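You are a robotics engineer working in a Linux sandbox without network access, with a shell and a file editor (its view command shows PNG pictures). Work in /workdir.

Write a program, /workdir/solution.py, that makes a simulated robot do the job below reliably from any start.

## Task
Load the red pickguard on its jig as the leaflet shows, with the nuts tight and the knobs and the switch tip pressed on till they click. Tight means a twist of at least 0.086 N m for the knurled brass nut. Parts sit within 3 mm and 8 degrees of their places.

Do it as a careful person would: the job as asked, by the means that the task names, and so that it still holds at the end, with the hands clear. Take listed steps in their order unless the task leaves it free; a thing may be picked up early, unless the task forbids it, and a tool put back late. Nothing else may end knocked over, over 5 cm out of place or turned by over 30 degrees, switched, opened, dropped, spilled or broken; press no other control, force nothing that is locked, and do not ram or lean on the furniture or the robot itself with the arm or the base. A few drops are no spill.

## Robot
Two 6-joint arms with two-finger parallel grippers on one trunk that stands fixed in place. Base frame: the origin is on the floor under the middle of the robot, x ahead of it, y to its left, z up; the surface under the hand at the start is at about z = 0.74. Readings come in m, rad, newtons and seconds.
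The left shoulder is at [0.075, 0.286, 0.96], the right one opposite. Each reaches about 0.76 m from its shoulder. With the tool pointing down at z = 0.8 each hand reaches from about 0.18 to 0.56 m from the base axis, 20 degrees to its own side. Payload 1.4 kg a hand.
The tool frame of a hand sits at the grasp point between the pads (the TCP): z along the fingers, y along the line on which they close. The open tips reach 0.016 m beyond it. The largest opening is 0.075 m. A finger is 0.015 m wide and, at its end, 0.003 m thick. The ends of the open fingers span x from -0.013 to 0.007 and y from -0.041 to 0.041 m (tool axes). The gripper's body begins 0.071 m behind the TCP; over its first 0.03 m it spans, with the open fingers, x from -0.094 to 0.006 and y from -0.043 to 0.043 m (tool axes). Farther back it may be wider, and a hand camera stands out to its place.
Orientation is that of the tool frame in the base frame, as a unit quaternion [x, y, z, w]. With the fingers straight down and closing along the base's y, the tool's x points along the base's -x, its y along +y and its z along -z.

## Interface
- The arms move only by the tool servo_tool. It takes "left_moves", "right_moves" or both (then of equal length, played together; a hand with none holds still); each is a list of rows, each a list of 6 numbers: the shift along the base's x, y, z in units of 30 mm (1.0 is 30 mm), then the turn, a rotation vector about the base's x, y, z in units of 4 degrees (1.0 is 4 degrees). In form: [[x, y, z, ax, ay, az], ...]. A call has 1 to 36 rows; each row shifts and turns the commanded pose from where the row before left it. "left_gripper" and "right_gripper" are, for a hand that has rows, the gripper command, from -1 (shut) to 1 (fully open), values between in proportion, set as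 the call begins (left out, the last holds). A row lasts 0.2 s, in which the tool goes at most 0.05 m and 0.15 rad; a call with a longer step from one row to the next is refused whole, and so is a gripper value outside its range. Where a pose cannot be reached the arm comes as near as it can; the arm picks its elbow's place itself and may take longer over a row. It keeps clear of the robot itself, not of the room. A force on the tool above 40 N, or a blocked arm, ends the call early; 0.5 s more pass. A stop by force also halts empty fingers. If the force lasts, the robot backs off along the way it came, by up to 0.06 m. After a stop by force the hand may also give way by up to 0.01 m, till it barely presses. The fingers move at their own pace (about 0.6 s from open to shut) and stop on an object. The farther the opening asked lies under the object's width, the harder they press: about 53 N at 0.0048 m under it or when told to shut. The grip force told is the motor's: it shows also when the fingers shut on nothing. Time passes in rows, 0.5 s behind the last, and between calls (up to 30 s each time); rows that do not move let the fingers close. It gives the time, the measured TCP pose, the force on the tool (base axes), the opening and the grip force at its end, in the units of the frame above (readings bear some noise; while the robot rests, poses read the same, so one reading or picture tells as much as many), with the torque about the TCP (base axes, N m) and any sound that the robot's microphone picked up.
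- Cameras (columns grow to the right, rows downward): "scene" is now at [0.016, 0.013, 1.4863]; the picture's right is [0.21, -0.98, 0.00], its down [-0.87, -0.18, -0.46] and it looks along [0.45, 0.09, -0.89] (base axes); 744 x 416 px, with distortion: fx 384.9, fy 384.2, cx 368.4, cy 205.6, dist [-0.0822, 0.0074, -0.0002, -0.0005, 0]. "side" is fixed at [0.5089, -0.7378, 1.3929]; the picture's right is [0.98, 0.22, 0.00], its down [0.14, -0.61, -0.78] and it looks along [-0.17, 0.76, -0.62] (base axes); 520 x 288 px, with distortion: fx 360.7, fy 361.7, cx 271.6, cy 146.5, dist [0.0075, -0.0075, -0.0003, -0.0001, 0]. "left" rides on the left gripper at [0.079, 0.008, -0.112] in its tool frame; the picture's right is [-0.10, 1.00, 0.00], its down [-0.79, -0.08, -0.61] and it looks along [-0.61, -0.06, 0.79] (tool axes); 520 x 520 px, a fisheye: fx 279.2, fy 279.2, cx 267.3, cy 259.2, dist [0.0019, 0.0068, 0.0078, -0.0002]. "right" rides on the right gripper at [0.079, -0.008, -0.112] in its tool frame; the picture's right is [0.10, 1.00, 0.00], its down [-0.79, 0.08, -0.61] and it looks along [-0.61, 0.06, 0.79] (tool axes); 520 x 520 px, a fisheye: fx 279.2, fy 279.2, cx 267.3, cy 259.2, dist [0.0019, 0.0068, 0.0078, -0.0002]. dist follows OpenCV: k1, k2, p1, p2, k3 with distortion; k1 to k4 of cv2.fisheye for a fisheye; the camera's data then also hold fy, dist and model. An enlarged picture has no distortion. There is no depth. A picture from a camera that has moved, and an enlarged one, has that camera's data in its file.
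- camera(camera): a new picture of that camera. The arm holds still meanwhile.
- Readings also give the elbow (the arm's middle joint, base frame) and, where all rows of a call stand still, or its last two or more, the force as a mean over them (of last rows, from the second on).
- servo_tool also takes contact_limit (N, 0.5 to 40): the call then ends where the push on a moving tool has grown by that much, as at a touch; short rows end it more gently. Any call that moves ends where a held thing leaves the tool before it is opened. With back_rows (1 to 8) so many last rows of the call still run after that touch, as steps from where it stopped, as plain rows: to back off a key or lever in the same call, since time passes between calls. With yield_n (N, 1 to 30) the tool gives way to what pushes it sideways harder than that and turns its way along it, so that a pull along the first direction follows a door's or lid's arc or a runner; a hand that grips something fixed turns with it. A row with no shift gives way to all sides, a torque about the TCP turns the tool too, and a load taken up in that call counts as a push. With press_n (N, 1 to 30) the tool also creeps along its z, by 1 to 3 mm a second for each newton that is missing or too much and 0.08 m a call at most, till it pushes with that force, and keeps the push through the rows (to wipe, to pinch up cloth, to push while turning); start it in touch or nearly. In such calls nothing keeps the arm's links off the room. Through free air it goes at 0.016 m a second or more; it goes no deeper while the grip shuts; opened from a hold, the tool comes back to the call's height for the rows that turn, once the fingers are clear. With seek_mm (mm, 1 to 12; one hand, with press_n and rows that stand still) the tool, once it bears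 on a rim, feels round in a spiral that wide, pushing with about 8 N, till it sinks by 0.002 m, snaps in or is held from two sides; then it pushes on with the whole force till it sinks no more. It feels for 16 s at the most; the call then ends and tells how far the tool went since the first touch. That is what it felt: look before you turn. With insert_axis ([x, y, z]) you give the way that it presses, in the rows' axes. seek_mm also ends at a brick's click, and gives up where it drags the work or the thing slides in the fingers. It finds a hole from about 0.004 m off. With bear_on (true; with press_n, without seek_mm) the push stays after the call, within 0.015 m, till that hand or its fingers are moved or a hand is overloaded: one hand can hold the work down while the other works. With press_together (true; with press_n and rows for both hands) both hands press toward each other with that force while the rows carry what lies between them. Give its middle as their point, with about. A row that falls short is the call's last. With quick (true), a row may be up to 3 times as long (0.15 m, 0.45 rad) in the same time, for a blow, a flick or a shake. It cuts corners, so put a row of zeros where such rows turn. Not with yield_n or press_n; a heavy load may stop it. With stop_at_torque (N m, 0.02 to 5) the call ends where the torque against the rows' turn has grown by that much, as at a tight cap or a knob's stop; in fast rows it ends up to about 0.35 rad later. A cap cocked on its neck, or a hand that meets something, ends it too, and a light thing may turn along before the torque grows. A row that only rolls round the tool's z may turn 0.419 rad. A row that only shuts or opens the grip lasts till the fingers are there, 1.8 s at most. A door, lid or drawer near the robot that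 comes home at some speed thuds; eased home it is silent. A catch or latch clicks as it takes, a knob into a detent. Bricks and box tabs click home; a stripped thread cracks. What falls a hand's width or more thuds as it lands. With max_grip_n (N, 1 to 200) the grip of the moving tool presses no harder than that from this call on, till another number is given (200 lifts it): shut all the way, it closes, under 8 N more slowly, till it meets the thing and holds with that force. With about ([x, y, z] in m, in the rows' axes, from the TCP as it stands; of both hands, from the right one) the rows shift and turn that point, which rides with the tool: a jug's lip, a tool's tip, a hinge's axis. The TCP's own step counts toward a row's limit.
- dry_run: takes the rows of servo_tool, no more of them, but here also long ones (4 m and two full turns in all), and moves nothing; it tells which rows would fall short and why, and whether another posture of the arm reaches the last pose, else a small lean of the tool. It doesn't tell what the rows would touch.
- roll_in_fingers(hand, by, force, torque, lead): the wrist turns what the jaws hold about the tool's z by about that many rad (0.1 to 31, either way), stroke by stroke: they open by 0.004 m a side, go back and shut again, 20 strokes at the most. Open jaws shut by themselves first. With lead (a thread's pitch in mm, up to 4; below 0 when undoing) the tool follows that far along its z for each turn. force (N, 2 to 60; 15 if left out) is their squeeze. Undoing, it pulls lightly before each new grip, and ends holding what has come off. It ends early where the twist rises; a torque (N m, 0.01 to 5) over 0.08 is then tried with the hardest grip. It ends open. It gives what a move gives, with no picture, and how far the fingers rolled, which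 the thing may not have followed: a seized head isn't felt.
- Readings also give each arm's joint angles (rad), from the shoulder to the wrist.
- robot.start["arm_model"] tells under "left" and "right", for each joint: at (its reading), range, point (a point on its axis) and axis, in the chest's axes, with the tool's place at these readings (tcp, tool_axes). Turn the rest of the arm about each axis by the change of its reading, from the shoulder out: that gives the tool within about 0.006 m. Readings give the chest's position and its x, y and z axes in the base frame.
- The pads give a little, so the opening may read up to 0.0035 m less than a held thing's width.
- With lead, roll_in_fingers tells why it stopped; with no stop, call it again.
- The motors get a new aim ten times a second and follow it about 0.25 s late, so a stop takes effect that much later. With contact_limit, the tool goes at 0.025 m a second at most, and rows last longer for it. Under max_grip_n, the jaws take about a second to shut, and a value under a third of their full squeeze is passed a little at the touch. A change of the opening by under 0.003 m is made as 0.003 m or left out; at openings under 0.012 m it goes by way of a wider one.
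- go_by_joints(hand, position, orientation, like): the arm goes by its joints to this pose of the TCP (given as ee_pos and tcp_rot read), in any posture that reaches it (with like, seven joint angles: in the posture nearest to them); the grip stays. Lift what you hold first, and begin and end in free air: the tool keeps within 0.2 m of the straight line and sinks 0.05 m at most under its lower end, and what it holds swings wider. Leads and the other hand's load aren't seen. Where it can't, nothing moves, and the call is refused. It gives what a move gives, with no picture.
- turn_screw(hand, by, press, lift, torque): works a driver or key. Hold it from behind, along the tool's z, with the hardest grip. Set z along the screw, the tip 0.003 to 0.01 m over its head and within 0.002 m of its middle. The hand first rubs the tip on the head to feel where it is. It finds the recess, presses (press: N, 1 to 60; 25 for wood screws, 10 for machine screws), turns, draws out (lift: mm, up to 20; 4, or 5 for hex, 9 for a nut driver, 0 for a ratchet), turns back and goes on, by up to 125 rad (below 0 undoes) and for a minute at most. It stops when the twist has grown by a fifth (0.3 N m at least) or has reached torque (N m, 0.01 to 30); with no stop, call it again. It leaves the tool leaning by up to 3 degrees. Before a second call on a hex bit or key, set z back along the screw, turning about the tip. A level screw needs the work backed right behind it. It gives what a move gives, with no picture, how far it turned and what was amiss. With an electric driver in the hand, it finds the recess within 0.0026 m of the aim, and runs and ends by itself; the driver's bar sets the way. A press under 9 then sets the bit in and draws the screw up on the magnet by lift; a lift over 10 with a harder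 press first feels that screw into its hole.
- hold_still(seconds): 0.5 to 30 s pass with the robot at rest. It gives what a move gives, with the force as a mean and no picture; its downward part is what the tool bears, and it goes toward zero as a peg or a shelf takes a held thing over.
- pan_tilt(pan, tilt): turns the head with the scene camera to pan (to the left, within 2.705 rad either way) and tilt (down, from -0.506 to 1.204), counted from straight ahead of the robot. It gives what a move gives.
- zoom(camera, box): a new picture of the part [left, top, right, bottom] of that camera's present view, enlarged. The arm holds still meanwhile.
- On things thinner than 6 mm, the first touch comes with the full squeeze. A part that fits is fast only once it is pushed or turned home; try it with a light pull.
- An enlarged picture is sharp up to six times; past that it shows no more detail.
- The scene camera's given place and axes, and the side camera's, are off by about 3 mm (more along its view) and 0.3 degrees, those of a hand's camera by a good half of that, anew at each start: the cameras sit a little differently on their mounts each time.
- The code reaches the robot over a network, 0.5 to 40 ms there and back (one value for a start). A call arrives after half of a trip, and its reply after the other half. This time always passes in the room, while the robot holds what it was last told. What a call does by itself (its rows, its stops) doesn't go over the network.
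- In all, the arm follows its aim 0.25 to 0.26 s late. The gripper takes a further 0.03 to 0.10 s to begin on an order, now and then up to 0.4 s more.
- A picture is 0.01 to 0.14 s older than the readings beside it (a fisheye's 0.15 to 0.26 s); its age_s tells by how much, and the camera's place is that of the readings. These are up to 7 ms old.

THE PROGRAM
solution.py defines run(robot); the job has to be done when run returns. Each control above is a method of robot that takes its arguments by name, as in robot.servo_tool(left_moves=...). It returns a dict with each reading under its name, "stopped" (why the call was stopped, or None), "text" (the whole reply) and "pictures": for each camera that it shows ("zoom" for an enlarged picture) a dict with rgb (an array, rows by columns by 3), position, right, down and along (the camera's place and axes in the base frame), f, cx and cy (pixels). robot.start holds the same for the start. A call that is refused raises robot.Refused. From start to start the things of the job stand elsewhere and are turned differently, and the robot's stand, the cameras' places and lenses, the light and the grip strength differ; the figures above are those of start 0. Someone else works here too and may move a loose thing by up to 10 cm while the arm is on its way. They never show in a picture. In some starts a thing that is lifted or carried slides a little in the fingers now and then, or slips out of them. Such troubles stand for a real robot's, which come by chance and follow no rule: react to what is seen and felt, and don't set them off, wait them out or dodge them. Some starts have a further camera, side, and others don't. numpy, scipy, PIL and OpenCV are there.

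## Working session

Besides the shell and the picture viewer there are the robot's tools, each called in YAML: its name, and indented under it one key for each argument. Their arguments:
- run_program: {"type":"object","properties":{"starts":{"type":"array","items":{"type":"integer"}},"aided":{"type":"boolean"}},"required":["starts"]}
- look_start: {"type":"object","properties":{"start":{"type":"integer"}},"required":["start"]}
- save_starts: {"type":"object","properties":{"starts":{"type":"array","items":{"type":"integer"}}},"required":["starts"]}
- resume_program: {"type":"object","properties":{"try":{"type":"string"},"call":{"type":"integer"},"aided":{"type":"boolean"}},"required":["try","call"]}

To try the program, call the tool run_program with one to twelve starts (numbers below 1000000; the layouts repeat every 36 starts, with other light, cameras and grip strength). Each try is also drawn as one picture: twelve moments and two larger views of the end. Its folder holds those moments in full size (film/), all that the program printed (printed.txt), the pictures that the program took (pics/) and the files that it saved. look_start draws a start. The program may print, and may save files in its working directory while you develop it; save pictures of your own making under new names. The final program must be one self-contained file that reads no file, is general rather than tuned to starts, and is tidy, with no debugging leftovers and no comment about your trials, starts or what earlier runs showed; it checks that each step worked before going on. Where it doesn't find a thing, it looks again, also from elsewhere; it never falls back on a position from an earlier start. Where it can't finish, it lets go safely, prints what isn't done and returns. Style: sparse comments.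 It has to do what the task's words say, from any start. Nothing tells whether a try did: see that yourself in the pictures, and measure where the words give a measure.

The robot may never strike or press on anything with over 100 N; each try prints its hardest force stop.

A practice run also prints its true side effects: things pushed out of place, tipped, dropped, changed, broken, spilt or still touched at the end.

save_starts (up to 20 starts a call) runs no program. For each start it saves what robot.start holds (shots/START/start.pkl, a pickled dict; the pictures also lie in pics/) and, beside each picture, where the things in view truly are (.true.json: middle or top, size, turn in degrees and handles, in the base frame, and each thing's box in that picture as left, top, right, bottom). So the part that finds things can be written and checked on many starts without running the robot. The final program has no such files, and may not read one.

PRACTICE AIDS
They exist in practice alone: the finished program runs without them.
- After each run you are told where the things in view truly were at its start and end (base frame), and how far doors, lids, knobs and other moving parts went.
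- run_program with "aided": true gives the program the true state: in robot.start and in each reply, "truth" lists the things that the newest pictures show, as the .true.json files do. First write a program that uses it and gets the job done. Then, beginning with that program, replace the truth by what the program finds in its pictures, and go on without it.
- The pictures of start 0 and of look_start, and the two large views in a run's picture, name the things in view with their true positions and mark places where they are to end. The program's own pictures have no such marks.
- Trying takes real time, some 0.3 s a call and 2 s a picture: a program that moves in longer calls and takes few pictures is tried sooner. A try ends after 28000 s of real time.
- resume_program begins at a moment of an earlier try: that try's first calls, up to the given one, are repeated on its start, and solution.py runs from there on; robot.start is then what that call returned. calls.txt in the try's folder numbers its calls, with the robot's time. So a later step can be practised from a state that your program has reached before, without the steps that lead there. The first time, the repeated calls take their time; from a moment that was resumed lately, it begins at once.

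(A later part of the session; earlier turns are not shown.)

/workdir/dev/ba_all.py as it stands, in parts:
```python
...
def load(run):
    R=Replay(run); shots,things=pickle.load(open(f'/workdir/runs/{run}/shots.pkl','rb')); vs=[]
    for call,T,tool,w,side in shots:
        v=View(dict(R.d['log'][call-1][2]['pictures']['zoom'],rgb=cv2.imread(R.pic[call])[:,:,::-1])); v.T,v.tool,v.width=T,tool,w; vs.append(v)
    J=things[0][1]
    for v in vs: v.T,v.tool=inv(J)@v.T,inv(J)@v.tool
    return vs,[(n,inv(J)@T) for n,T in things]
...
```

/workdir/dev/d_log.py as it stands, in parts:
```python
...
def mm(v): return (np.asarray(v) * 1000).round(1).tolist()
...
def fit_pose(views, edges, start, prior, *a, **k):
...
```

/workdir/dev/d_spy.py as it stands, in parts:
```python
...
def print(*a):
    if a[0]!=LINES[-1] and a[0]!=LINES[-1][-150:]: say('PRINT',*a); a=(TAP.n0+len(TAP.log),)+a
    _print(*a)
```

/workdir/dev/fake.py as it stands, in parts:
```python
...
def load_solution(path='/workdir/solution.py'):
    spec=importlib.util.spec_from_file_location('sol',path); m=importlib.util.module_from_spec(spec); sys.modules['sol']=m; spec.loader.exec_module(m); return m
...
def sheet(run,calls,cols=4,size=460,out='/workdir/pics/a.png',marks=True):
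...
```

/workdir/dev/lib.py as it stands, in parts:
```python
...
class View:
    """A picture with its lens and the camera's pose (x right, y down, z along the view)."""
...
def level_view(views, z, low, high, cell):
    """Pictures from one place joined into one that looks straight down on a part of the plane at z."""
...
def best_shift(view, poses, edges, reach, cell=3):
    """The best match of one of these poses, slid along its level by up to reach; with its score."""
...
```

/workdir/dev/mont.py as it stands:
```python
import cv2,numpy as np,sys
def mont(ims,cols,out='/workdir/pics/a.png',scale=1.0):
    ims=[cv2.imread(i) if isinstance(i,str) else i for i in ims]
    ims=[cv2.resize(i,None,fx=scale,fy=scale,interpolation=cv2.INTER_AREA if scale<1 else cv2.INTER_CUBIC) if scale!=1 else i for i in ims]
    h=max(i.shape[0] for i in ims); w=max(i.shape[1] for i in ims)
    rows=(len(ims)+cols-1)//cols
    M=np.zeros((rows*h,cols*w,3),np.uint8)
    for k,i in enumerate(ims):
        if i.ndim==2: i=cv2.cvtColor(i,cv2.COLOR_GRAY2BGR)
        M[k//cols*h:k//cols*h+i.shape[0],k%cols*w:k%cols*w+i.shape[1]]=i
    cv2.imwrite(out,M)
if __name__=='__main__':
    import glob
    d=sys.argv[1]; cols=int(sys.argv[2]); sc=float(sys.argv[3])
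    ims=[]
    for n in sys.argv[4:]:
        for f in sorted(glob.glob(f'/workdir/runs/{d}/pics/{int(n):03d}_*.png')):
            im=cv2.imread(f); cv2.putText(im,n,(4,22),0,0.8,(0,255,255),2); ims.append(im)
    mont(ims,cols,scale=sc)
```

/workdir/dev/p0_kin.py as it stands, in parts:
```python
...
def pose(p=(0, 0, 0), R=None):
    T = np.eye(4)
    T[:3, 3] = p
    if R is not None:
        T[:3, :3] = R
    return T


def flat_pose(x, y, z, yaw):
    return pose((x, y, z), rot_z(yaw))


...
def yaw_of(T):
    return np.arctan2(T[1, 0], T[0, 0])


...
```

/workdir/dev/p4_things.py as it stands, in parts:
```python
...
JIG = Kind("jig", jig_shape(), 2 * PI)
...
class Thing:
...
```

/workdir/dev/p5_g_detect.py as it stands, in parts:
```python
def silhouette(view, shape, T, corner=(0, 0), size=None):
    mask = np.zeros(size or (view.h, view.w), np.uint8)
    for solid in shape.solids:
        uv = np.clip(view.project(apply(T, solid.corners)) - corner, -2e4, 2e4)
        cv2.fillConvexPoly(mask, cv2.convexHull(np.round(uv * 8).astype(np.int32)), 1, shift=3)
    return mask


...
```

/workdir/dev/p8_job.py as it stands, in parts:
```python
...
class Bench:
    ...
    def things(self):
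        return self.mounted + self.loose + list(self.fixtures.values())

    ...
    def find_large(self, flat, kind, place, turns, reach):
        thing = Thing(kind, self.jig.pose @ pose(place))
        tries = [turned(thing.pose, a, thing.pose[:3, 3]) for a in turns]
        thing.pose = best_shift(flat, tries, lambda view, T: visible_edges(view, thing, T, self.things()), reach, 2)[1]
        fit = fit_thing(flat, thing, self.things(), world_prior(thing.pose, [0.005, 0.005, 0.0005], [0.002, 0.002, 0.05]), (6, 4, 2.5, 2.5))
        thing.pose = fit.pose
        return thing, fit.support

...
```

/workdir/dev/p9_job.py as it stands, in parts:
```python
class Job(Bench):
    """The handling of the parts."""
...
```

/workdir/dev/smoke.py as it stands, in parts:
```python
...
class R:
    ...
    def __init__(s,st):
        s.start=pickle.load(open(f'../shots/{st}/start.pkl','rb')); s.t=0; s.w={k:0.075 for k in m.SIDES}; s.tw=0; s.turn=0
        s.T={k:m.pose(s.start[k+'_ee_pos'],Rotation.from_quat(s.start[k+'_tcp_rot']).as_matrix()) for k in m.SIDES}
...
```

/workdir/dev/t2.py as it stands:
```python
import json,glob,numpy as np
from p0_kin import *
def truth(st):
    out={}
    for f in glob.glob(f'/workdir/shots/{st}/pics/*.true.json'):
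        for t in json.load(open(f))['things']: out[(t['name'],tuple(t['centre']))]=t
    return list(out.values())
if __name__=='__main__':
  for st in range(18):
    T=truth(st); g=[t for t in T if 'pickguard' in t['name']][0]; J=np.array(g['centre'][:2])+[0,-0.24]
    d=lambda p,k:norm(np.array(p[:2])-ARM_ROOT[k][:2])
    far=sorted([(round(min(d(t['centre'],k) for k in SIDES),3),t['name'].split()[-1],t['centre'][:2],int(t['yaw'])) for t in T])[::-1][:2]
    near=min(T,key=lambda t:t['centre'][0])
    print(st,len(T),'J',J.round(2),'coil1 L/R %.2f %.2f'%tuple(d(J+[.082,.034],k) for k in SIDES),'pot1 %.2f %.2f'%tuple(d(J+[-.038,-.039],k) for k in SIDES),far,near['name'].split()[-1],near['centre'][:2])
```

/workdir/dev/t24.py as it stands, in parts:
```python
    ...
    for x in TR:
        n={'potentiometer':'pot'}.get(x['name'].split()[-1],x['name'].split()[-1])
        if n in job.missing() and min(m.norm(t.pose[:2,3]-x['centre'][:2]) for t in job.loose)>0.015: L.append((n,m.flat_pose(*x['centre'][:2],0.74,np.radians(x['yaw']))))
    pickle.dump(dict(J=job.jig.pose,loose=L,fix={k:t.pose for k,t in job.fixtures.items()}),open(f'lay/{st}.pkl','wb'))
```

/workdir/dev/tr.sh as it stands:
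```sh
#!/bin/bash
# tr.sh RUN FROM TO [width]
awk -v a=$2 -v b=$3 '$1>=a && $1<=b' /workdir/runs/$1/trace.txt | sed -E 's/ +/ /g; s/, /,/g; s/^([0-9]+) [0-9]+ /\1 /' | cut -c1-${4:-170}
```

```bash
cd /workdir/dev && cat > t26.py <<'E'
from fake import *
from mont import mont
import cv2
ims=[]
for run,c in [a.split(':') for a in sys.argv[2:]]:
    sheet(run,[int(c)],1,int(sys.argv[1]),'/workdir/pics/t.png'); ims.append(cv2.imread('/workdir/pics/t.png'))
mont(ims,min(4,len(ims)),'/workdir/pics/a.png')
E
python t26.py 480 030_start3:61 030_start4:411 030_start10:362 030_start12:865; grep -E "^(5[0-9]|36[0-9]|37[0-9]|42[0-9]) .*(survey|look_round)" ../runs/030_start3/trace.txt ../runs/030_start10/trace.txt ../runs/030_start4/trace.txt | cut -c1-700 | sed -E 's/ +/ /g'; grep -E "^7[0-9] .*survey" ../runs/030_start3/trace.txt | cut -c1-300
```

```text
../runs/030_start3/trace.txt:59 141 look_round (0) pickgua(472,289,761|4) coil(592,-150,740|84) coil(672,-249,740|92) coil(534,-161,740|105) cover(567,-286,740|89) cover(508,-290,740|108) cover(617,-346,740|117) switch(287,364,740|126) pot(440,-188,740|-169) pot(621,-226,740|161) pot(270,-47,740|-34) knob(343,-313,740|-0) knob(419,-260,740|-0) knob(286,-328,740|0) nut(486,-143,740|0) nut(343,-98,740|0) nut(431,-114,740|0) lying s(337,173,740|-86) stand(472,289,761|4) leaflet(650,32,740|1) bar(301,-209,740|90) MISSING []
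../runs/030_start10/trace.txt:58 126 look_round (0) pickgua(432,383,761|10) coil(687,-146,740|119) coil(426,-50,740|93) coil(539,-25,740|141) cover(484,-179,740|65) cover(332,-166,740|3) cover(354,-22,740|89) switch(231,263,740|119) pot(244,184,740|-165) pot(370,-89,740|-167) pot(393,-242,740|-163) knob(582,-117,740|0) knob(218,-105,740|-0) knob(243,-243,740|-0) nut(318,-109,740|-0) nut(244,-199,740|0) nut(236,1,740|0) lying s(239,315,740|-85) stand(432,383,761|10) leaflet(608,178,740|-1) bar(259,-100,740|90) MISSING []
../runs/030_start10/trace.txt:377 528 survey (11) jig [428.6, 136.0, 770.0] pickgua(432,383,761|10) switch(231,263,740|119) pot(474,-225,740|-157) knob(582,-117,740|0) knob(218,-105,740|-0) knob(243,-243,740|-0) nut(318,-109,740|-0) nut(236,1,740|0) nut(244,-199,740|0) lying s(239,315,740|-85) stand(432,383,761|10) leaflet(608,178,740|-1) bar(259,-100,740|90) MISSING []
../runs/030_start10/trace.txt:377 528 look_round (0) pickgua(432,383,761|10) switch(231,263,740|119) pot(474,-225,740|-157) knob(582,-117,740|0) knob(218,-105,740|-0) knob(243,-243,740|-0) nut(318,-109,740|-0) nut(236,1,740|0) nut(244,-199,740|0) lying s(239,315,740|-85) stand(432,383,761|10) leaflet(608,178,740|-1) bar(259,-100,740|90) MISSING []
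../runs/030_start4/trace.txt:57 137 look_round (0) pickgua(474,254,761|-6) coil(607,-137,740|96) coil(396,-218,740|30) coil(398,-318,740|135) cover(292,-73,740|62) cover(482,-260,740|78) cover(595,-275,740|6) switch(275,124,740|25) pot(505,-181,740|-161) pot(309,-339,740|6) pot(378,-122,740|136) knob(556,-204,740|-0) knob(259,-298,740|0) knob(262,-171,740|-0) nut(552,-119,740|0) nut(529,-313,740|-0) nut(288,47,740|0) lying s(278,245,740|-137) stand(474,254,761|-6) leaflet(646,34,740|0) bar(301,-202,740|90) MISSING []
../runs/030_start4/trace.txt:424 583 survey (9) jig [470.0, 34.3, 770.0] pickgua(474,254,761|-6) knob(556,-204,740|-0) knob(259,-298,740|0) knob(262,-171,740|-0) nut(552,-119,740|0) nut(529,-313,740|-0) nut(288,47,740|0) lying s(278,245,740|-137) stand(474,254,761|-6) leaflet(646,34,740|0) bar(301,-202,740|90) MISSING []
../runs/030_start4/trace.txt:424 583 look_round (0) pickgua(474,254,761|-6) knob(556,-204,740|-0) knob(259,-298,740|0) knob(262,-171,740|-0) nut(552,-119,740|0) nut(529,-313,740|-0) nut(288,47,740|0) lying s(278,245,740|-137) stand(474,254,761|-6) leaflet(646,34,740|0) bar(301,-202,740|90) MISSING []
76 161    survey (11) jig [471.8, 27.0, 770.0] pickgua(472,289,761|4) coil(592,-150,740|84) coil(672,-249,740|92) coil(503,-200,740|123) cover(567,-286,740|89) cover(508,-290,740|108) cover(617,-346,740|117) switch(287,364,740|126) pot(440,-188,740|-169) pot(621,-226,740|161) pot(270,-47,740|-34) kn
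```

View /workdir/pics/a.png

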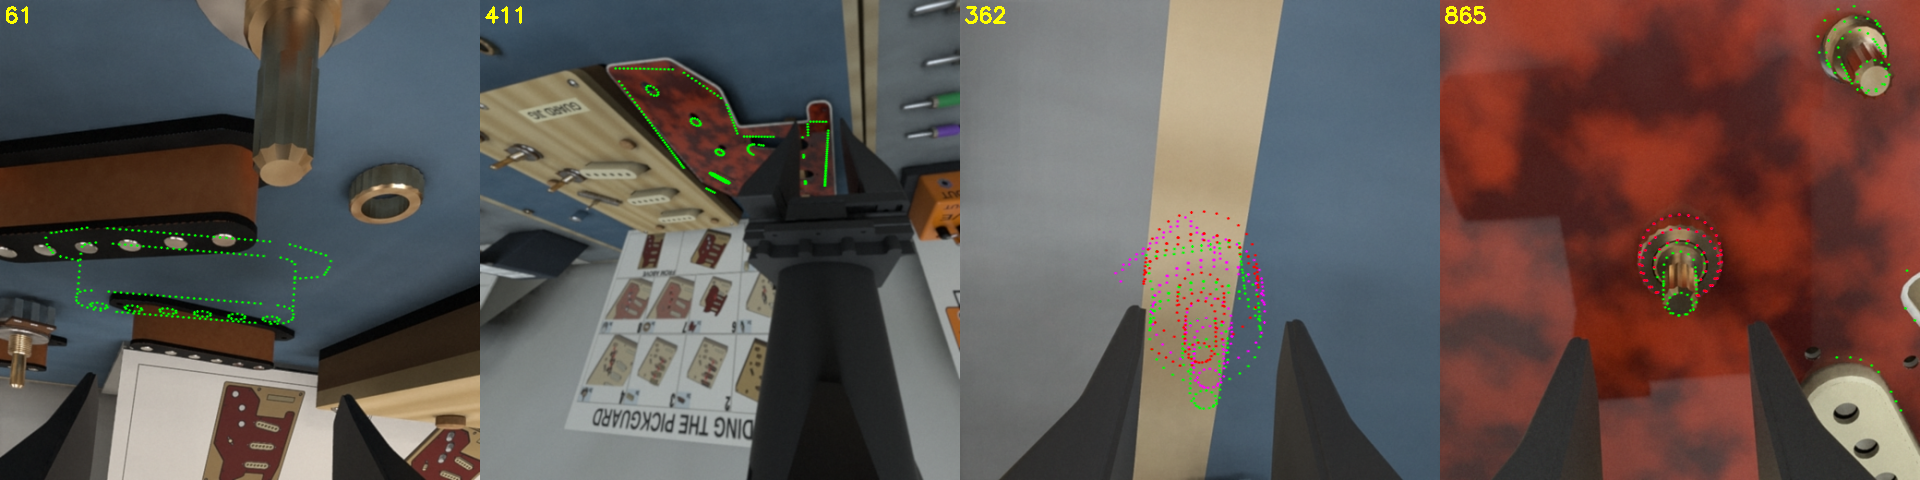

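```bash
cd /workdir/dev && ./tr.sh 030_start12 865 925 200 | grep -v "fit see_h\|fit refit" | head -70
```

```text
865 fit fit_mounted sup 0.54 n 125 [-0.1,-0.7,-0.2] [0.0,-0.0,-0.1]
865 sight (1) 
865 fit check_seated sup 0.52 n 63 [-0.2,0.1,0.9] [0.4,-0.2,-0.0]
865 check_seated (1) SEATED nut [-0.2,0.1,0.9] [0.0,-0.0,-0.0]
865 STEP 13 nut
865 PICK nut right [293.4,-187.2,740.0] w 15.0 lean -0 final
868 fit see_loose sup 0.51 n 76 [0.2,0.1,0.2] [-0.0,-0.0,0.0]
869 move (1) [-0.7,0.2,0.3] [0.0,0.0,0.1]
870 move (1) [0.3,0.4,0.1] [0.1,-0.1,0.0]
870 settle (0) err 0.6 at [0.3,0.4,0.1] [0.1,-0.1,0.0]
871 grip (1) 13.9
872 move (1) [0.8,0.3,-0.5] [0.0,-0.4,0.2]
875 move (1) [0.2,0.1,-2.2] [-0.1,0.2,0.1]
876 fit fit_mounted sup 0.48 n 227 [0.7,0.1,0.8] [0.0,0.0,-0.1]
876 sight (1) part-point [0.4,-0.0,5.8] 5.0
877 settle (1) err 0.5 at [0.3,0.8,2.9] [0.5,0.7,0.3]
879 fit fit_mounted sup 0.47 n 231 [-0.1,-0.4,0.0] [-0.0,-0.1,-0.0]
879 sight (2) part-point [0.6,0.9,2.8] -4.9
880 settle (1) err 0.1 at [0.5,0.8,2.0] [0.7,1.4,0.3]
881 feel True -0.8,-0.8,-3.3 [0.2,1.9,0.2]
882 descend (1) f 0.0 above 0.8 z 15.8 F [-0.1,0.2,0.4] 
883 fit fit_mounted sup 0.50 n 204 [0.1,0.1,-0.0] [-0.0,-0.1,0.1]
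883 sight (1) part-point [-1.4,-1.2,-11.8] 5.0
887 feel True -0.0,0.1,-0.7 -0.1,0.0,-1.0 0.0,0.2,-1.1 -0.7,-0.7,-3.3 [0.3,2.6,0.2]
888 swing (1) True -3.43 twist 0.02 w 13.9 [0.0,-1.3,-0.5] [-0.0,0.2,0.4]
890 grip (1) 24.8
891 move (1) [0.7,-0.1,-0.6] [0.1,-0.1,0.0]
894 move (1) [-0.2,-0.0,0.2] [-0.1,0.1,0.3]
897 settle (3) err 0.0 at [-0.0,-0.0,-0.8] [-0.3,0.2,0.3]
899 fit fit_mounted sup 0.54 n 114 [-0.4,-0.7,-0.7] [-0.0,0.0,-0.1]
899 sight (2) 
899 fit screw sup 0.44 n 64 [0.0,0.2,-0.4] [-0.0,0.0,0.0]
904 settle (5) err 0.6 at [0.2,0.6,-0.2] [-0.6,0.5,0.3]
905 grip (1) 13.9
906 swing (1) True -0.41 twist 0.02 w 13.9 [-0.2,0.9,-0.6] [-0.2,0.2,0.3]
907 swing (1) True -0.41 twist 0.01 w 13.9 [-0.4,0.2,-1.0] [-0.2,0.2,0.3]
908 swing (1) True -0.41 twist 0.02 w 13.9 [-0.5,0.4,-0.8] [-0.1,0.4,0.3]
909 swing (1) True -0.41 twist 0.02 w 13.9 [-0.6,0.6,-0.7] [-0.1,0.1,0.5]
910 swing (1) True -0.41 twist 0.06 w 13.9 [-1.0,0.5,-0.7] [0.0,0.0,0.3]
911 swing (1) True -0.41 twist 0.00 w 13.9 [-0.2,0.3,-1.0] [0.2,0.0,0.2]
912 swing (1) True -0.41 twist 0.02 w 13.9 [-0.8,0.9,-0.8] [0.0,-0.2,0.3]
913 swing (1) True -0.41 twist 0.04 w 13.9 [-0.2,1.4,-0.6] [0.2,-0.0,0.5]
914 swing (1) True -0.41 twist 0.00 w 13.9 [0.6,0.8,-0.7] [0.2,-0.4,0.2]
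915 swing (1) True -0.41 twist 0.02 w 13.9 [0.8,1.0,-0.6] [0.3,-0.4,0.2]
917 grip (1) 26.7
918 swing (1) True 4.13 twist -0.05 w 26.7 [-1.8,1.6,-1.0] [-0.2,0.1,0.4]
919 settle (1) err 0.4 at [-0.4,-0.0,0.7] [-0.6,-0.5,0.4]
921 fit fit_mounted sup 0.54 n 107 [0.6,-0.4,0.5] [-0.0,0.0,-0.0]
921 sight (2) 
921 fit screw sup 0.38 n 66 [0.0,0.1,-0.7] [-0.0,0.0,0.0]
923 settle (2) err 0.3 at [-0.3,-0.1,-0.2] [-0.7,-0.9,0.5]
924 grip (1) 14.6
925 swing (1) True -0.41 twist 0.01 w 14.6 [-1.2,0.6,-1.0] [-0.2,0.2,0.1]
```

```bash
cd /workdir/dev && ./tr.sh 030_start13 458 502 200 | grep -v "fit see_h\|fit refit" | head -50; python - <<'E'
from t2 import truth
print([ (t['name'],t['centre'],t['yaw']) for t in truth(4) if 'guard' in t['name']])
E
```

```text
458 fit fit_mounted sup 0.59 n 380 [0.2,-0.0,1.1] [0.1,-0.0,-0.0]
458 sight (1) 
458 fit check_seated sup 0.74 n 179 [1.1,-1.5,0.1] [0.3,-0.4,-0.3]
458 check_seated (1) SEATED pickguard [0.7,-0.4,0.1] [0.0,-0.0,-0.2]
458 STEP 12 nut
458 PICK nut right [405.3,-157.4,740.0] w 15.0 lean -0 final
461 fit see_loose sup 0.56 n 76 [0.2,0.2,0.4] [-0.0,0.0,-0.2]
462 move (1) [-1.8,-0.2,-0.6] [0.1,0.3,0.1]
463 move (1) [2.5,0.5,1.9] [0.1,-0.4,0.1]
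469 settle (6) err 0.6 at [0.2,-0.6,0.4] [0.1,0.4,0.2]
470 grip (1) 13.6
471 move (1) [1.1,0.3,0.3] [0.1,-0.1,0.1]
475 move (1) [1.7,0.6,1.7] [0.1,-0.2,0.2]
476 fit fit_mounted sup 0.56 n 121 [-0.8,1.7,-0.9] [-0.0,0.0,0.0]
476 sight (1) part-point [3.1,-0.5,11.8] 0.3
481 settle (5) err 0.8 at [1.5,0.3,3.8] [0.8,1.7,0.1]
483 fit fit_mounted sup 0.60 n 102 [-0.4,-0.2,-1.0] [-0.0,0.0,0.0]
483 sight (2) part-point [1.9,0.7,4.8] 0.1
488 settle (5) err 0.3 at [0.9,0.5,2.4] [0.9,3.3,-0.2]
489 feel True -0.7,-1.3,-2.8 [0.3,4.2,-0.3]
490 descend (1) f 0.0 above 1.0 z 16.0 F [0.5,-0.5,0.1] 
491 fit fit_mounted sup 0.62 n 93 [-0.4,-0.0,-0.6] [0.0,0.0,0.0]
491 sight (1) part-point [0.9,-1.1,-11.5] 0.0
497 feel False 1.7,-0.9,4.5 2.1,-0.5,4.8 1.9,-0.5,4.5 2.1,-0.4,4.5 2.4,-0.2,4.6 2.7,-0.4,4.5 [-0.2,5.4,-0.5]
498 swing (1) True -0.35 twist 0.03 w 13.6 [0.6,-0.0,-0.4] [-0.2,0.4,0.1]
500 grip (1) 24.8
500 FAILED Failed('a pose is out of reach')
500 PRINT Trouble: a pose is out of reach
[('red pickguard', [0.476, 0.254, 0.763], -96.0)]
```

```bash
cd /workdir/dev && ./tr.sh 030_start12 865 1210 200 | grep -E "fit screw|grip|steady|PRINT" | awk '{printf "%s; ", $0}' | sed 's/fit screw sup//g; s/grip (1)/g/g; s/\[[-0-9.,]*\];/;/g' | cut -c1-1700; echo; ./tr.sh 030_start12 1100 1210 200 | grep swing | awk '{printf "%s ", $7}'; echo;  python t26.py 480 030_start12:899 030_start12:990 030_start12:1100 030_start12:1190 030_start12:1320 030_start12:1620 030_start13:491 030_start13:600
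```

```text
871 g 13.9; 890 g 24.8; 899  0.44 n 64 [0.0,0.2,-0.4] ; 905 g 13.9; 917 g 26.7; 921  0.38 n 66 [0.0,0.1,-0.7] ; 924 g 14.6; 936 g 26.7; 940  0.37 n 65 [0.0,0.1,-0.3] ; 942 g 14.6; 954 g 26.7; 958  0.55 n 65 [0.1,-0.1,-2.0] ; 960 g 13.9; 972 g 26.7; 977  0.58 n 62 [0.1,-0.1,-1.5] ; 979 g 14.3; 991 g 27.3; 996  0.55 n 63 [-0.0,-0.2,0.2] ; 1001 g 14.6; 1013 g 26.7; 1020  0.56 n 62 [0.1,-0.1,-0.1] ; 1026 g 14.3; 1038 g 27.3; 1043  0.61 n 64 [0.1,0.1,1.3] ; 1049 g 13.6; 1061 g 26.7; 1066  0.61 n 65 [0.1,-0.2,-0.9] ; 1068 g 14.3; 1080 g 27.0; 1084  0.62 n 65 [0.0,0.1,0.5] ; 1085 g 14.3; 1097 g 26.7; 1100  0.64 n 65 [0.0,-0.2,-0.2] ; 1102 g 14.6; 1114 g 26.4; 1118  0.66 n 64 [0.0,0.2,0.5] ; 1119 g 14.6; 1131 g 26.7; 1136  0.59 n 65 [0.1,-0.2,0.3] ; 1137 g 14.3; 1149 g 27.0; 1154  0.60 n 65 [0.1,0.0,-0.3] ; 1155 g 13.9; 1167 g 26.7; 1173  0.65 n 64 [0.1,0.3,0.5] ; 1175 g 14.3; 1187 g 26.7; 1192  0.64 n 64 [0.0,-0.1,-0.6] ; 1194 g 14.6; 1206 g 27.6; 1207 PRINT Trouble: the nut does not get tight; 1210 g 38.4; 

-0.01 0.02 0.00 0.05 0.00 -0.01 0.04 0.02 0.04 0.02 0.01 0.04 0.04 -0.01 0.04 0.01 0.01 0.03 0.02 0.07 0.03 -0.01 0.03 0.02 0.02 0.04 0.02 0.03 0.02 0.02 0.01 0.02 0.02 -0.03 0.01 0.00 0.05 0.01 0.03 0.08 0.01 0.01 0.00 0.00 0.02 0.06 0.02 0.01 0.04 0.00 0.00 0.05 0.04 0.05 -0.02 0.02 0.02 0.02 0.04 0.04 0.04 0.00 0.02 0.02 0.03 -0.01 
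```

View /workdir/pics/a.png

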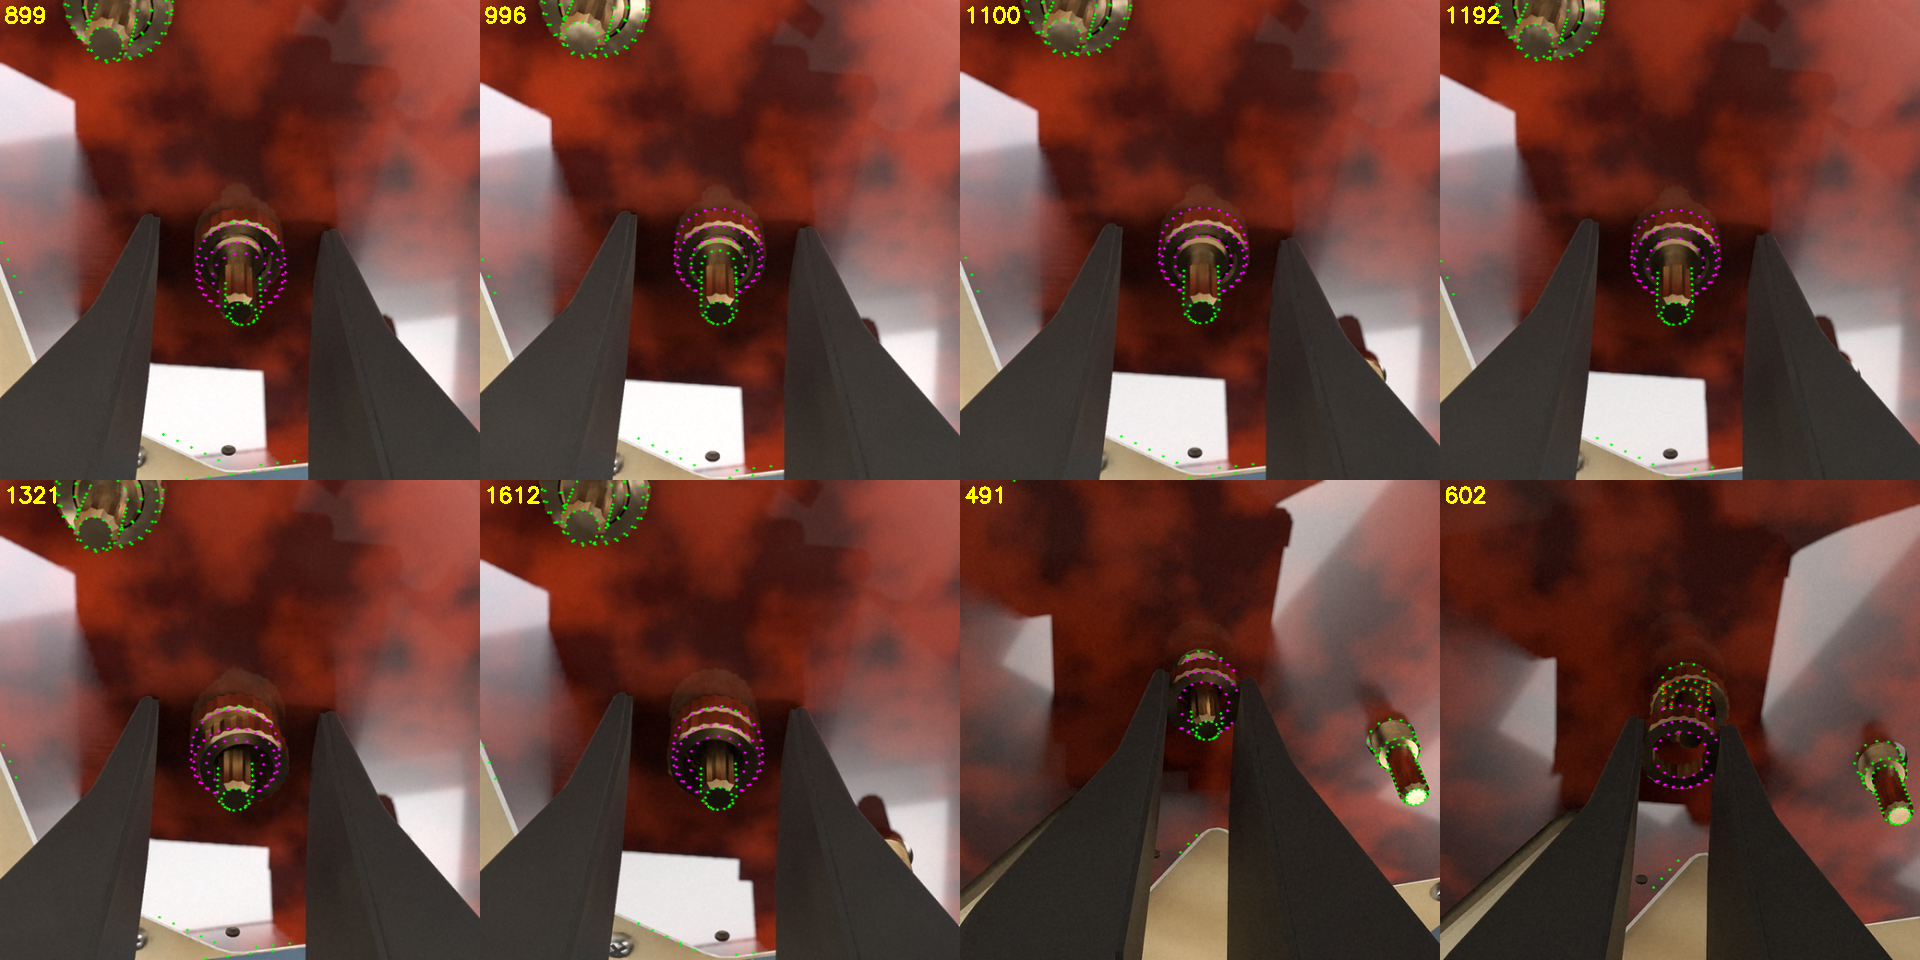

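```bash
cd /workdir && ls runs/030_start12; ls runs/030_start12/film; cat runs/030_start12/printed.txt | tail -20; python - <<'E'
import json,glob
for st in range(18):
    seen={}
    for f in glob.glob(f'/workdir/shots/{st}/pics/*.true.json'):
        for t in json.load(open(f))['things']:
            if 'nut' in t['name']: seen[tuple(t['centre'])]={k:v for k,v in t.items() if k not in('box','name','size')}
    if st in(12,13): print(st,*seen.values(),sep='\n')
E
cd dev; python t26.py 480 030_start12:868 030_start12:873 030_start12:876 030_start12:883
```

```text
calls.txt
film
film.png
log.pkl
pics
printed.txt
solution.py
trace.txt
00_0s.png
01_62s.png
02_150s.png
03_237s.png
04_365s.png
05_561s.png
06_862s.png
07_1063s.png
08_1319s.png
09_1608s.png
10_2092s.png
11_2523s.png
180 Trouble: the right arm was stopped on its way
1207 Trouble: the nut does not get tight
1648 Trouble: the nut does not get tight
1726 Trouble: the nut is not to be found
1726 Stopped: the nut is not to be found
1731 Not done: nut, nut, knob, knob, knob, switch tip
1731 2523 real 2332 cpu 152
12
{'centre': [0.307, -0.269, 0.742], 'yaw': 135.0, 'tilt': 0, 'foot_top_z': [0.74, 0.745]}
{'centre': [0.24, 0.08, 0.742], 'yaw': -55.0, 'tilt': 0, 'foot_top_z': [0.74, 0.745]}
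{'centre': [0.288, -0.188, 0.742], 'yaw': 21.0, 'tilt': 180, 'foot_top_z': [0.74, 0.745]}
13
{'centre': [0.409, -0.16, 0.742], 'yaw': 87.0, 'tilt': 0, 'foot_top_z': [0.74, 0.745]}
{'centre': [0.446, -0.255, 0.742], 'yaw': 36.0, 'tilt': 0, 'foot_top_z': [0.74, 0.745]}
{'centre': [0.543, -0.174, 0.742], 'yaw': -7.0, 'tilt': 0, 'foot_top_z': [0.74, 0.745]}
```

View /workdir/pics/a.png

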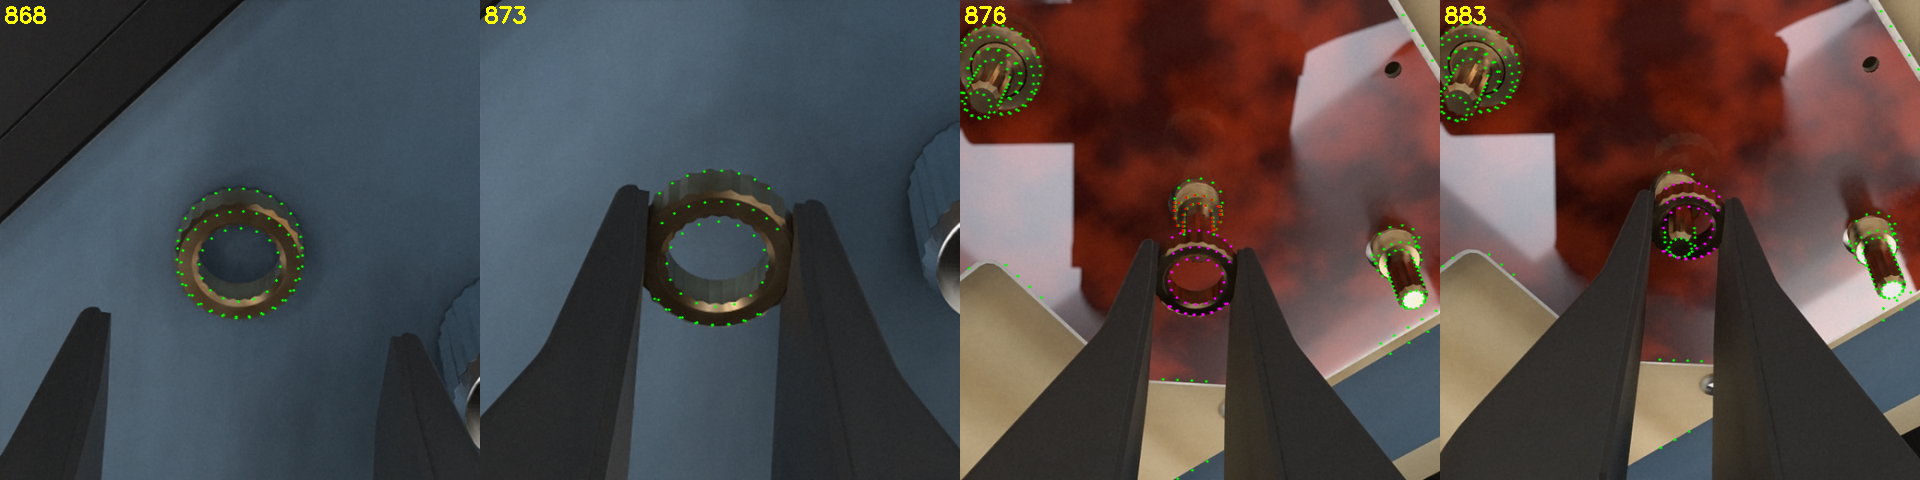

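```bash
cd /workdir/dev && python - <<'E'
from t2 import truth
for st in range(18):
    print(st,[(t['name'].split()[-1],t['centre'][:2],t['tilt']) for t in truth(st) if t['tilt']], sum('nut' in t['name'] for t in truth(st)))
E
for s in 3 7 10 12; do echo == $s; grep -E "PICK nut|fit screw|steady|!" ../runs/030_start$s/trace.txt | sed -E 's/.*fit screw.*\[[-0-9.]+, [-0-9.]+, ([-0-9.]+)\] \[.*/\1/; s/^[0-9]+ [0-9]+ +//; s/steady_twist \(3\)/T/' | tr '\n' ' ' | sed 's/PICK/\nPICK/g' | cut -c1-400; echo; done
```

```text
0 [] 3
1 [] 3
2 [] 3
3 [] 2
4 [] 2
5 [] 3
6 [] 3
7 [] 3
8 [] 3
9 [] 3
10 [] 3
11 [] 3
12 [('nut', [0.288, -0.188], 180)] 3
13 [] 3
14 [] 3
15 [] 3
16 [] 3
17 [] 2
== 3

PICK nut right [343.1, -98.3, 740.0] w 15.0 lean 42 final -1.3 0.1 0.1 -0.2 -0.4 -0.5 -0.2 -0.5 -0.4 T 0.165 T 0.255 
PICK nut right [430.8, -114.3, 740.0] w 15.0 lean -0 final -0.5 -0.6 -0.4 -0.1 -0.3 -0.5 -0.0 -0.3 -0.7 T 0.150 -0.4 T 0.307 
PICK nut right [485.9, -142.7, 740.0] w 15.0 lean -0 final -0.8 -0.5 -0.1 -0.6 -0.3 -0.3 -0.5 -0.4 -0.4 T 0.258 ! servo_tool stopped in row 7 (right hand): the arm was blocked; the commanded pose is now the measured one ! servo_tool heard: snap 

== 7

PICK nut right [263.0, 111.6, 740.0] w 15.0 lean -0 final -0.9 -0.3 -0.6 -0.4 -0.4 -0.8 -0.2 -0.1 -0.8 T 0.147 T 0.265 
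PICK nut right [300.3, -160.4, 740.0] w 15.0 lean -0 final -0.8 -0.1 -0.3 -0.4 -0.3 -0.7 0.2 -1.0 -0.1 T 0.210 
PICK nut right [424.8, -224.9, 740.0] w 15.0 lean -0 final 0.1 -0.3 -0.6 0.1 0.0 0.3 -0.2 -1.1 -0.4 T 0.238 ! servo_tool heard: snap ! servo_tool heard: snap ! servo_tool heard: snap 

== 10

PICK nut left [235.8, 1.5, 740.0] w 15.0 lean -0 final -0.2 -0.6 0.2 -0.5 -0.4 -0.3 -0.3 -0.3 -0.4 T 0.203 
PICK nut right [243.6, -199.4, 740.0] w 15.0 lean -0 final -2.0 -0.5 -0.6 -0.5 -0.3 0.6 -0.5 -0.4 -0.5 -0.5 T 0.185 
PICK nut left [317.8, -109.1, 740.0] w 15.0 lean -0 final -1.0 -0.5 -0.5 -0.3 -0.1 -0.8 -0.2 -0.2 -0.4 T 0.145 -0.3 T 0.200 ! servo_tool heard: snap ! servo_tool heard: snap ! servo_tool heard: snap ! servo_tool left hand out of reach, approached as far as the arm can: row 15 (row 15: the arm would meet the robot's body; short by 0.003 m and 0.105 rad) ! servo_tool left hand out of reach, approach

== 12
! servo_tool stopped in row 10 (right hand): the held thing left the tool; the commanded pose is now the measured one 
PICK nut left [246.0, 80.5, 740.0] w 15.0 lean -0 final -0.7 -0.2 -0.0 -0.9 -0.4 0.2 -0.3 -0.5 -0.6 T 0.152 0.0 T 0.380 
PICK nut right [293.4, -187.2, 740.0] w 15.0 lean -0 final -0.4 -0.7 -0.3 -2.0 -1.5 0.2 -0.1 1.3 -0.9 0.5 -0.2 0.5 0.3 -0.3 0.5 -0.6 
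PICK nut right [312.0, -267.8, 740.0] w 15.0 lean -0 final -0.3 -0.8 1.5 -0.5 0.0 0.2 0.8 -0.1 0.3 -0.5 0.9 -0.6 -0.2 -0.2 -0.7 0.2 
```

```bash
cd /workdir/dev && for s in 3 7 10 12 13; do echo == $s; awk '/PICK nut/{f=1} f&&/descend/{g=1} f&&g&&/(descend|feel|swing|sight)/{print} f&&g&&/swing/{f=0;g=0}' ../runs/030_start$s/trace.txt | sed -E 's/ +/ /g; s/, /,/g; s/^([0-9]+) [0-9]+ /\1 /; s/-?[0-9.]+,-?[0-9.]+,(-?[0-9.]+) /\1 /g; s/descend \(1\) f 0.0 above [-0-9.]+//; s/F \[.*//; s/sight \(1\) part-point//' | tr '\n' ' ' | sed -E 's/(swing[^]]*\][^]]*\]) /\1\n/g' | cut -c1-260 | head -4; done
```

```text
== 3
515  z 24.8  516  [-0.7,3.7,-2.0] -4.8 521 sight (2) part-point [0.6,-0.8,1.0] -4.6 532 feel True -0.3 -0.4 -2.1 [0.0,1.3,0.3] 533  z 24.7  534  [-0.2,2.8,-2.1] -4.5 540 sight (2) part-point [0.7,-1.0,1.4] -4.5 546 feel True -2.3 [0.9,0.4,0.2] 547  z 24.4  548
809  z 14.5  810  [0.2,-0.7,-13.3] 4.9 816 feel False 3.2 3.2 3.2 3.1 3.1 3.0 [0.8,0.4,0.7] 817 swing (1) True -3.43 twist 0.01 w 14.8 [1.6,-0.3,-0.2] [0.1,-0.6,-0.2]
1081  z 14.3  1082  [0.1,0.3,-13.4] -0.3 1088 feel False 1.9 2.1 2.0 2.0 2.0 1.9 [-0.9,1.7,0.3] 1089 swing (1) True -3.43 twist 0.02 w 14.0 [1.6,0.7,-0.9] [0.1,-0.3,-0.2]
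== 7
448  z 15.0  449  [0.8,-1.0,-12.9] 0.0 455 feel False 3.3 3.1 3.0 3.1 3.0 3.0 [-0.0,1.4,0.6] 456 swing (1) True -3.43 twist 0.04 w 14.3 [0.7,-2.7,0.0] [-0.1,-0.4,-0.1]
734  z 14.9  735  [-2.3,-0.5,-13.3] -1.1 741 feel False 2.0 1.7 1.7 1.7 1.9 1.9 [-2.2,-5.1,-8.1] 742 swing (1) True -3.36 twist 0.03 w 14.6 [-0.4,-1.3,0.0] [0.1,-0.5,-0.7]
1000  z 15.2  1001  [-1.3,-2.1,-11.9] -3.9 1007 feel False 1.5 1.5 1.5 1.4 1.3 1.2 [0.9,-2.8,-4.4] 1008 swing (1) True -3.36 twist 0.02 w 14.8 [-1.1,-0.8,0.1] [0.2,-0.5,-0.7]
== 10
526  z 14.9  527  [-1.2,-0.8,-11.8] -1.0 533 feel False 1.8 1.6 1.6 1.6 1.6 1.6 [2.5,-0.9,-1.3] 534 swing (1) True -3.43 twist 0.02 w 14.3 [2.1,-1.5,-0.6] [0.1,-0.5,-0.2]
765  z 12.3  766  [-0.6,-0.4,-15.7] 1.1 772 feel False 1.1 0.5 0.5 0.8 0.8 0.8 [-1.2,1.3,2.4] 773 swing (1) True -0.56 twist 0.04 w 14.6 [-1.0,0.2,-1.1] [-0.5,0.4,0.1]
1042  z 16.2  1043  [-1.6,-1.4,-11.2] -0.5 1049 feel False 2.4 2.4 2.4 2.4 2.3 2.3 [4.1,-1.9,1.0] 1050 swing (1) True -3.43 twist 0.03 w 14.8 [1.4,-2.3,-0.3] [0.3,-0.6,0.2]
== 12
630  z 14.8  631  [0.4,-0.1,-15.4] 1.2 637 feel False 1.6 1.6 1.6 1.5 1.6 1.5 [-1.5,-1.3,-4.6] 638 swing (1) True -3.43 twist 0.00 w 13.9 [0.3,-2.3,-0.7] [-0.5,-0.3,-0.8]
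882  z 15.8  883  [-1.4,-1.2,-11.8] 5.0 887 feel True -0.7 -1.0 -1.1 -3.3 [0.3,2.6,0.2] 888 swing (1) True -3.43 twist 0.02 w 13.9 [0.0,-1.3,-0.5] [-0.0,0.2,0.4]
1304  z 15.5  1305  [-0.3,-1.0,-12.2] 4.9 1311 feel False 2.0 1.9 1.9 1.6 1.7 1.7 [0.6,1.2,0.1] 1312 swing (1) True -3.43 twist 0.02 w 13.6 [-1.2,-2.0,0.4] [-0.5,0.2,0.1]
== 13
490  z 16.0  491  [0.9,-1.1,-11.5] 0.0 497 feel False 4.5 4.8 4.5 4.5 4.6 4.5 [-0.2,5.4,-0.5] 498 swing (1) True -0.35 twist 0.03 w 13.6 [0.6,-0.0,-0.4] [-0.2,0.4,0.1]
596  z 18.1  597  [-1.6,-1.9,-9.0] 0.1 602 sight (2) part-point [0.8,0.6,1.3] 0.2 611 feel True 0.1 -6.3 [0.5,0.6,-0.1] 612  z 18.6  613  [-1.2,-1.7,-7.8] 0.2 617 sight (2) part-point [2.3,0.3,3.6] 0.3 621 feel True -2.1 [0.3,0.8,0.0] 622  z 20.5  623  [-1.1,-
```

```bash
cd /workdir/dev && cat t24.py && cat > t27.py <<'E'
# layouts for starts without a real survey: jig, leaflet, bar from the start picture, parts from the truth
from fake import *
from mont import mont
from t2 import truth
m=load_solution(); m.TAP=None
m.fit_pose=m._fit_pose
K={'coil':m.COIL,'cover':m.COVER,'potentiometer':m.POT,'switch':m.SWITCH,'nut':m.NUT,'knob':m.KNOB,'pickguard':m.GUARD}
ims=[]
for st in map(int,sys.argv[1:]):
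    S=pickle.load(open(f'../shots/{st}/start.pkl','rb')); v=m.View(S['pictures']['scene']); TR=truth(st)
    job=m.Job.__new__(m.Job); job.loose=[]; job.fixtures={}
    g=[t for t in TR if 'guard' in t['name']][0]
    jig=m.Thing(m.JIG,m.flat_pose(g['centre'][0],g['centre'][1]-0.25,m.JIG_TOP,0))
    flat=m.level_view([v],m.JIG_TOP,(0.1,-0.5),(0.85,0.7),0.0015)
    T=m.best_shift(flat,[jig.pose],lambda *_:m.JIG.shape.edges,0.05,2)[1]
    T=m.fit_pose([flat],lambda *_:m.JIG.shape.edges,T,T,[.005,.005,.0001,.001,.001,.01],(5,3,2.5)).pose
    jig.pose=m.flat_pose(*T[:2,3],m.JIG_TOP,0); job.jig=jig; job.mounted=[jig]; J=jig.pose[:2,3]
    for t in TR:
        k=K.get(t['name'].split()[-1])
        if k is None: continue
        T=m.flat_pose(*t['centre'][:2],t['foot_top_z'][0],np.radians(t['yaw']+(90 if k is m.GUARD else 0)))
        if k is m.POT: T=T@m.pose((-0.003,0,0))
        job.loose.append(m.Thing(k,T))
        if k is m.GUARD: job.fixtures['stand']=m.Thing(m.STAND,T)
    flat=m.level_view([v],m.TABLE,J+m.BENCH_LOW-0.03,J+m.BENCH_HIGH+0.05,0.001)
    job.fixtures['leaflet'],s1=job.find_large(flat,m.LEAFLET,(0.18,0,-0.03),np.arange(-2,3)*0.02,0.08)
    job.fixtures['bar'],s2=job.find_large(flat,m.BAR,(-0.17,-0.235,-0.03),[np.pi/2],0.03)
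    print(st,m.mm(J),*['%s %s %.0f'%(n,m.mm(t.pose[:2,3]-J),np.degrees(m.yaw_of(t.pose))) for n,t in job.fixtures.items()],'%.2f %.2f'%(s1,s2))
    pickle.dump(dict(J=jig.pose,loose=[(t.kind.name,t.pose) for t in job.loose],fix={n:(t.kind.name,t.pose) for n,t in job.fixtures.items()}),open(f'lay/{st}.pkl','wb'))
    im=flat.rgb[:,:,::-1].copy()
    for t in job.things():
        cs,_=cv2.findContours(m.silhouette(flat,t.shape,t.pose),cv2.RETR_EXTERNAL,cv2.CHAIN_APPROX_NONE); cv2.drawContours(im,cs,-1,(0,255,0),1)
    cv2.putText(im,str(st),(4,22),0,0.7,(0,255,255),2); ims.append(cv2.resize(im,None,fx=.7,fy=.7,interpolation=cv2.INTER_AREA))
mont(ims,3)
E
python t27.py 2 9 11 14 15 17
```

```text
# store surveyed layouts: python t24.py RUN starts
from t22 import *
import os
os.makedirs('lay',exist_ok=True)
for st in sys.argv[2:]:
    job,views=surveyed(f'{sys.argv[1]}_start{st}'); TR=truth(st)
    L=[(t.kind.name,t.pose) for t in job.loose]
    for x in TR:
        n={'potentiometer':'pot'}.get(x['name'].split()[-1],x['name'].split()[-1])
        if n in job.missing() and min(m.norm(t.pose[:2,3]-x['centre'][:2]) for t in job.loose)>0.015: L.append((n,m.flat_pose(*x['centre'][:2],0.74,np.radians(x['yaw']))))
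    pickle.dump(dict(J=job.jig.pose,loose=L,fix={k:t.pose for k,t in job.fixtures.items()}),open(f'lay/{st}.pkl','wb'))
2 [472.7, 185.8] stand [-11.7, 239.2] 5 leaflet [182.5, 53.9] -1 bar [-166.7, -235.4] 90 0.42 0.42
9 [526.6, -16.2] stand [-7.6, 241.2] 9 leaflet [173.6, -3.1] 1 bar [-169.8, -235.4] 92 0.36 0.34
11 [424.1, 134.6] stand [11.9, 243.4] 1 leaflet [176.3, -0.9] -0 bar [-168.2, -237.5] 91 0.40 0.41
14 [427.9, 35.2] stand [-9.9, 244.8] -5 leaflet [176.4, 49.4] 3 bar [-170.2, -236.6] 90 0.17 0.42
15 [532.0, 34.2] stand [-7.0, 243.8] -2 leaflet [180.8, -37.3] -0 bar [-166.3, -237.0] 90 0.25 0.38
17 [524.0, 187.2] stand [-2.0, 244.8] 0 leaflet [179.3, 15.5] -2 bar [-169.4, -236.1] 92 0.35 0.30
```

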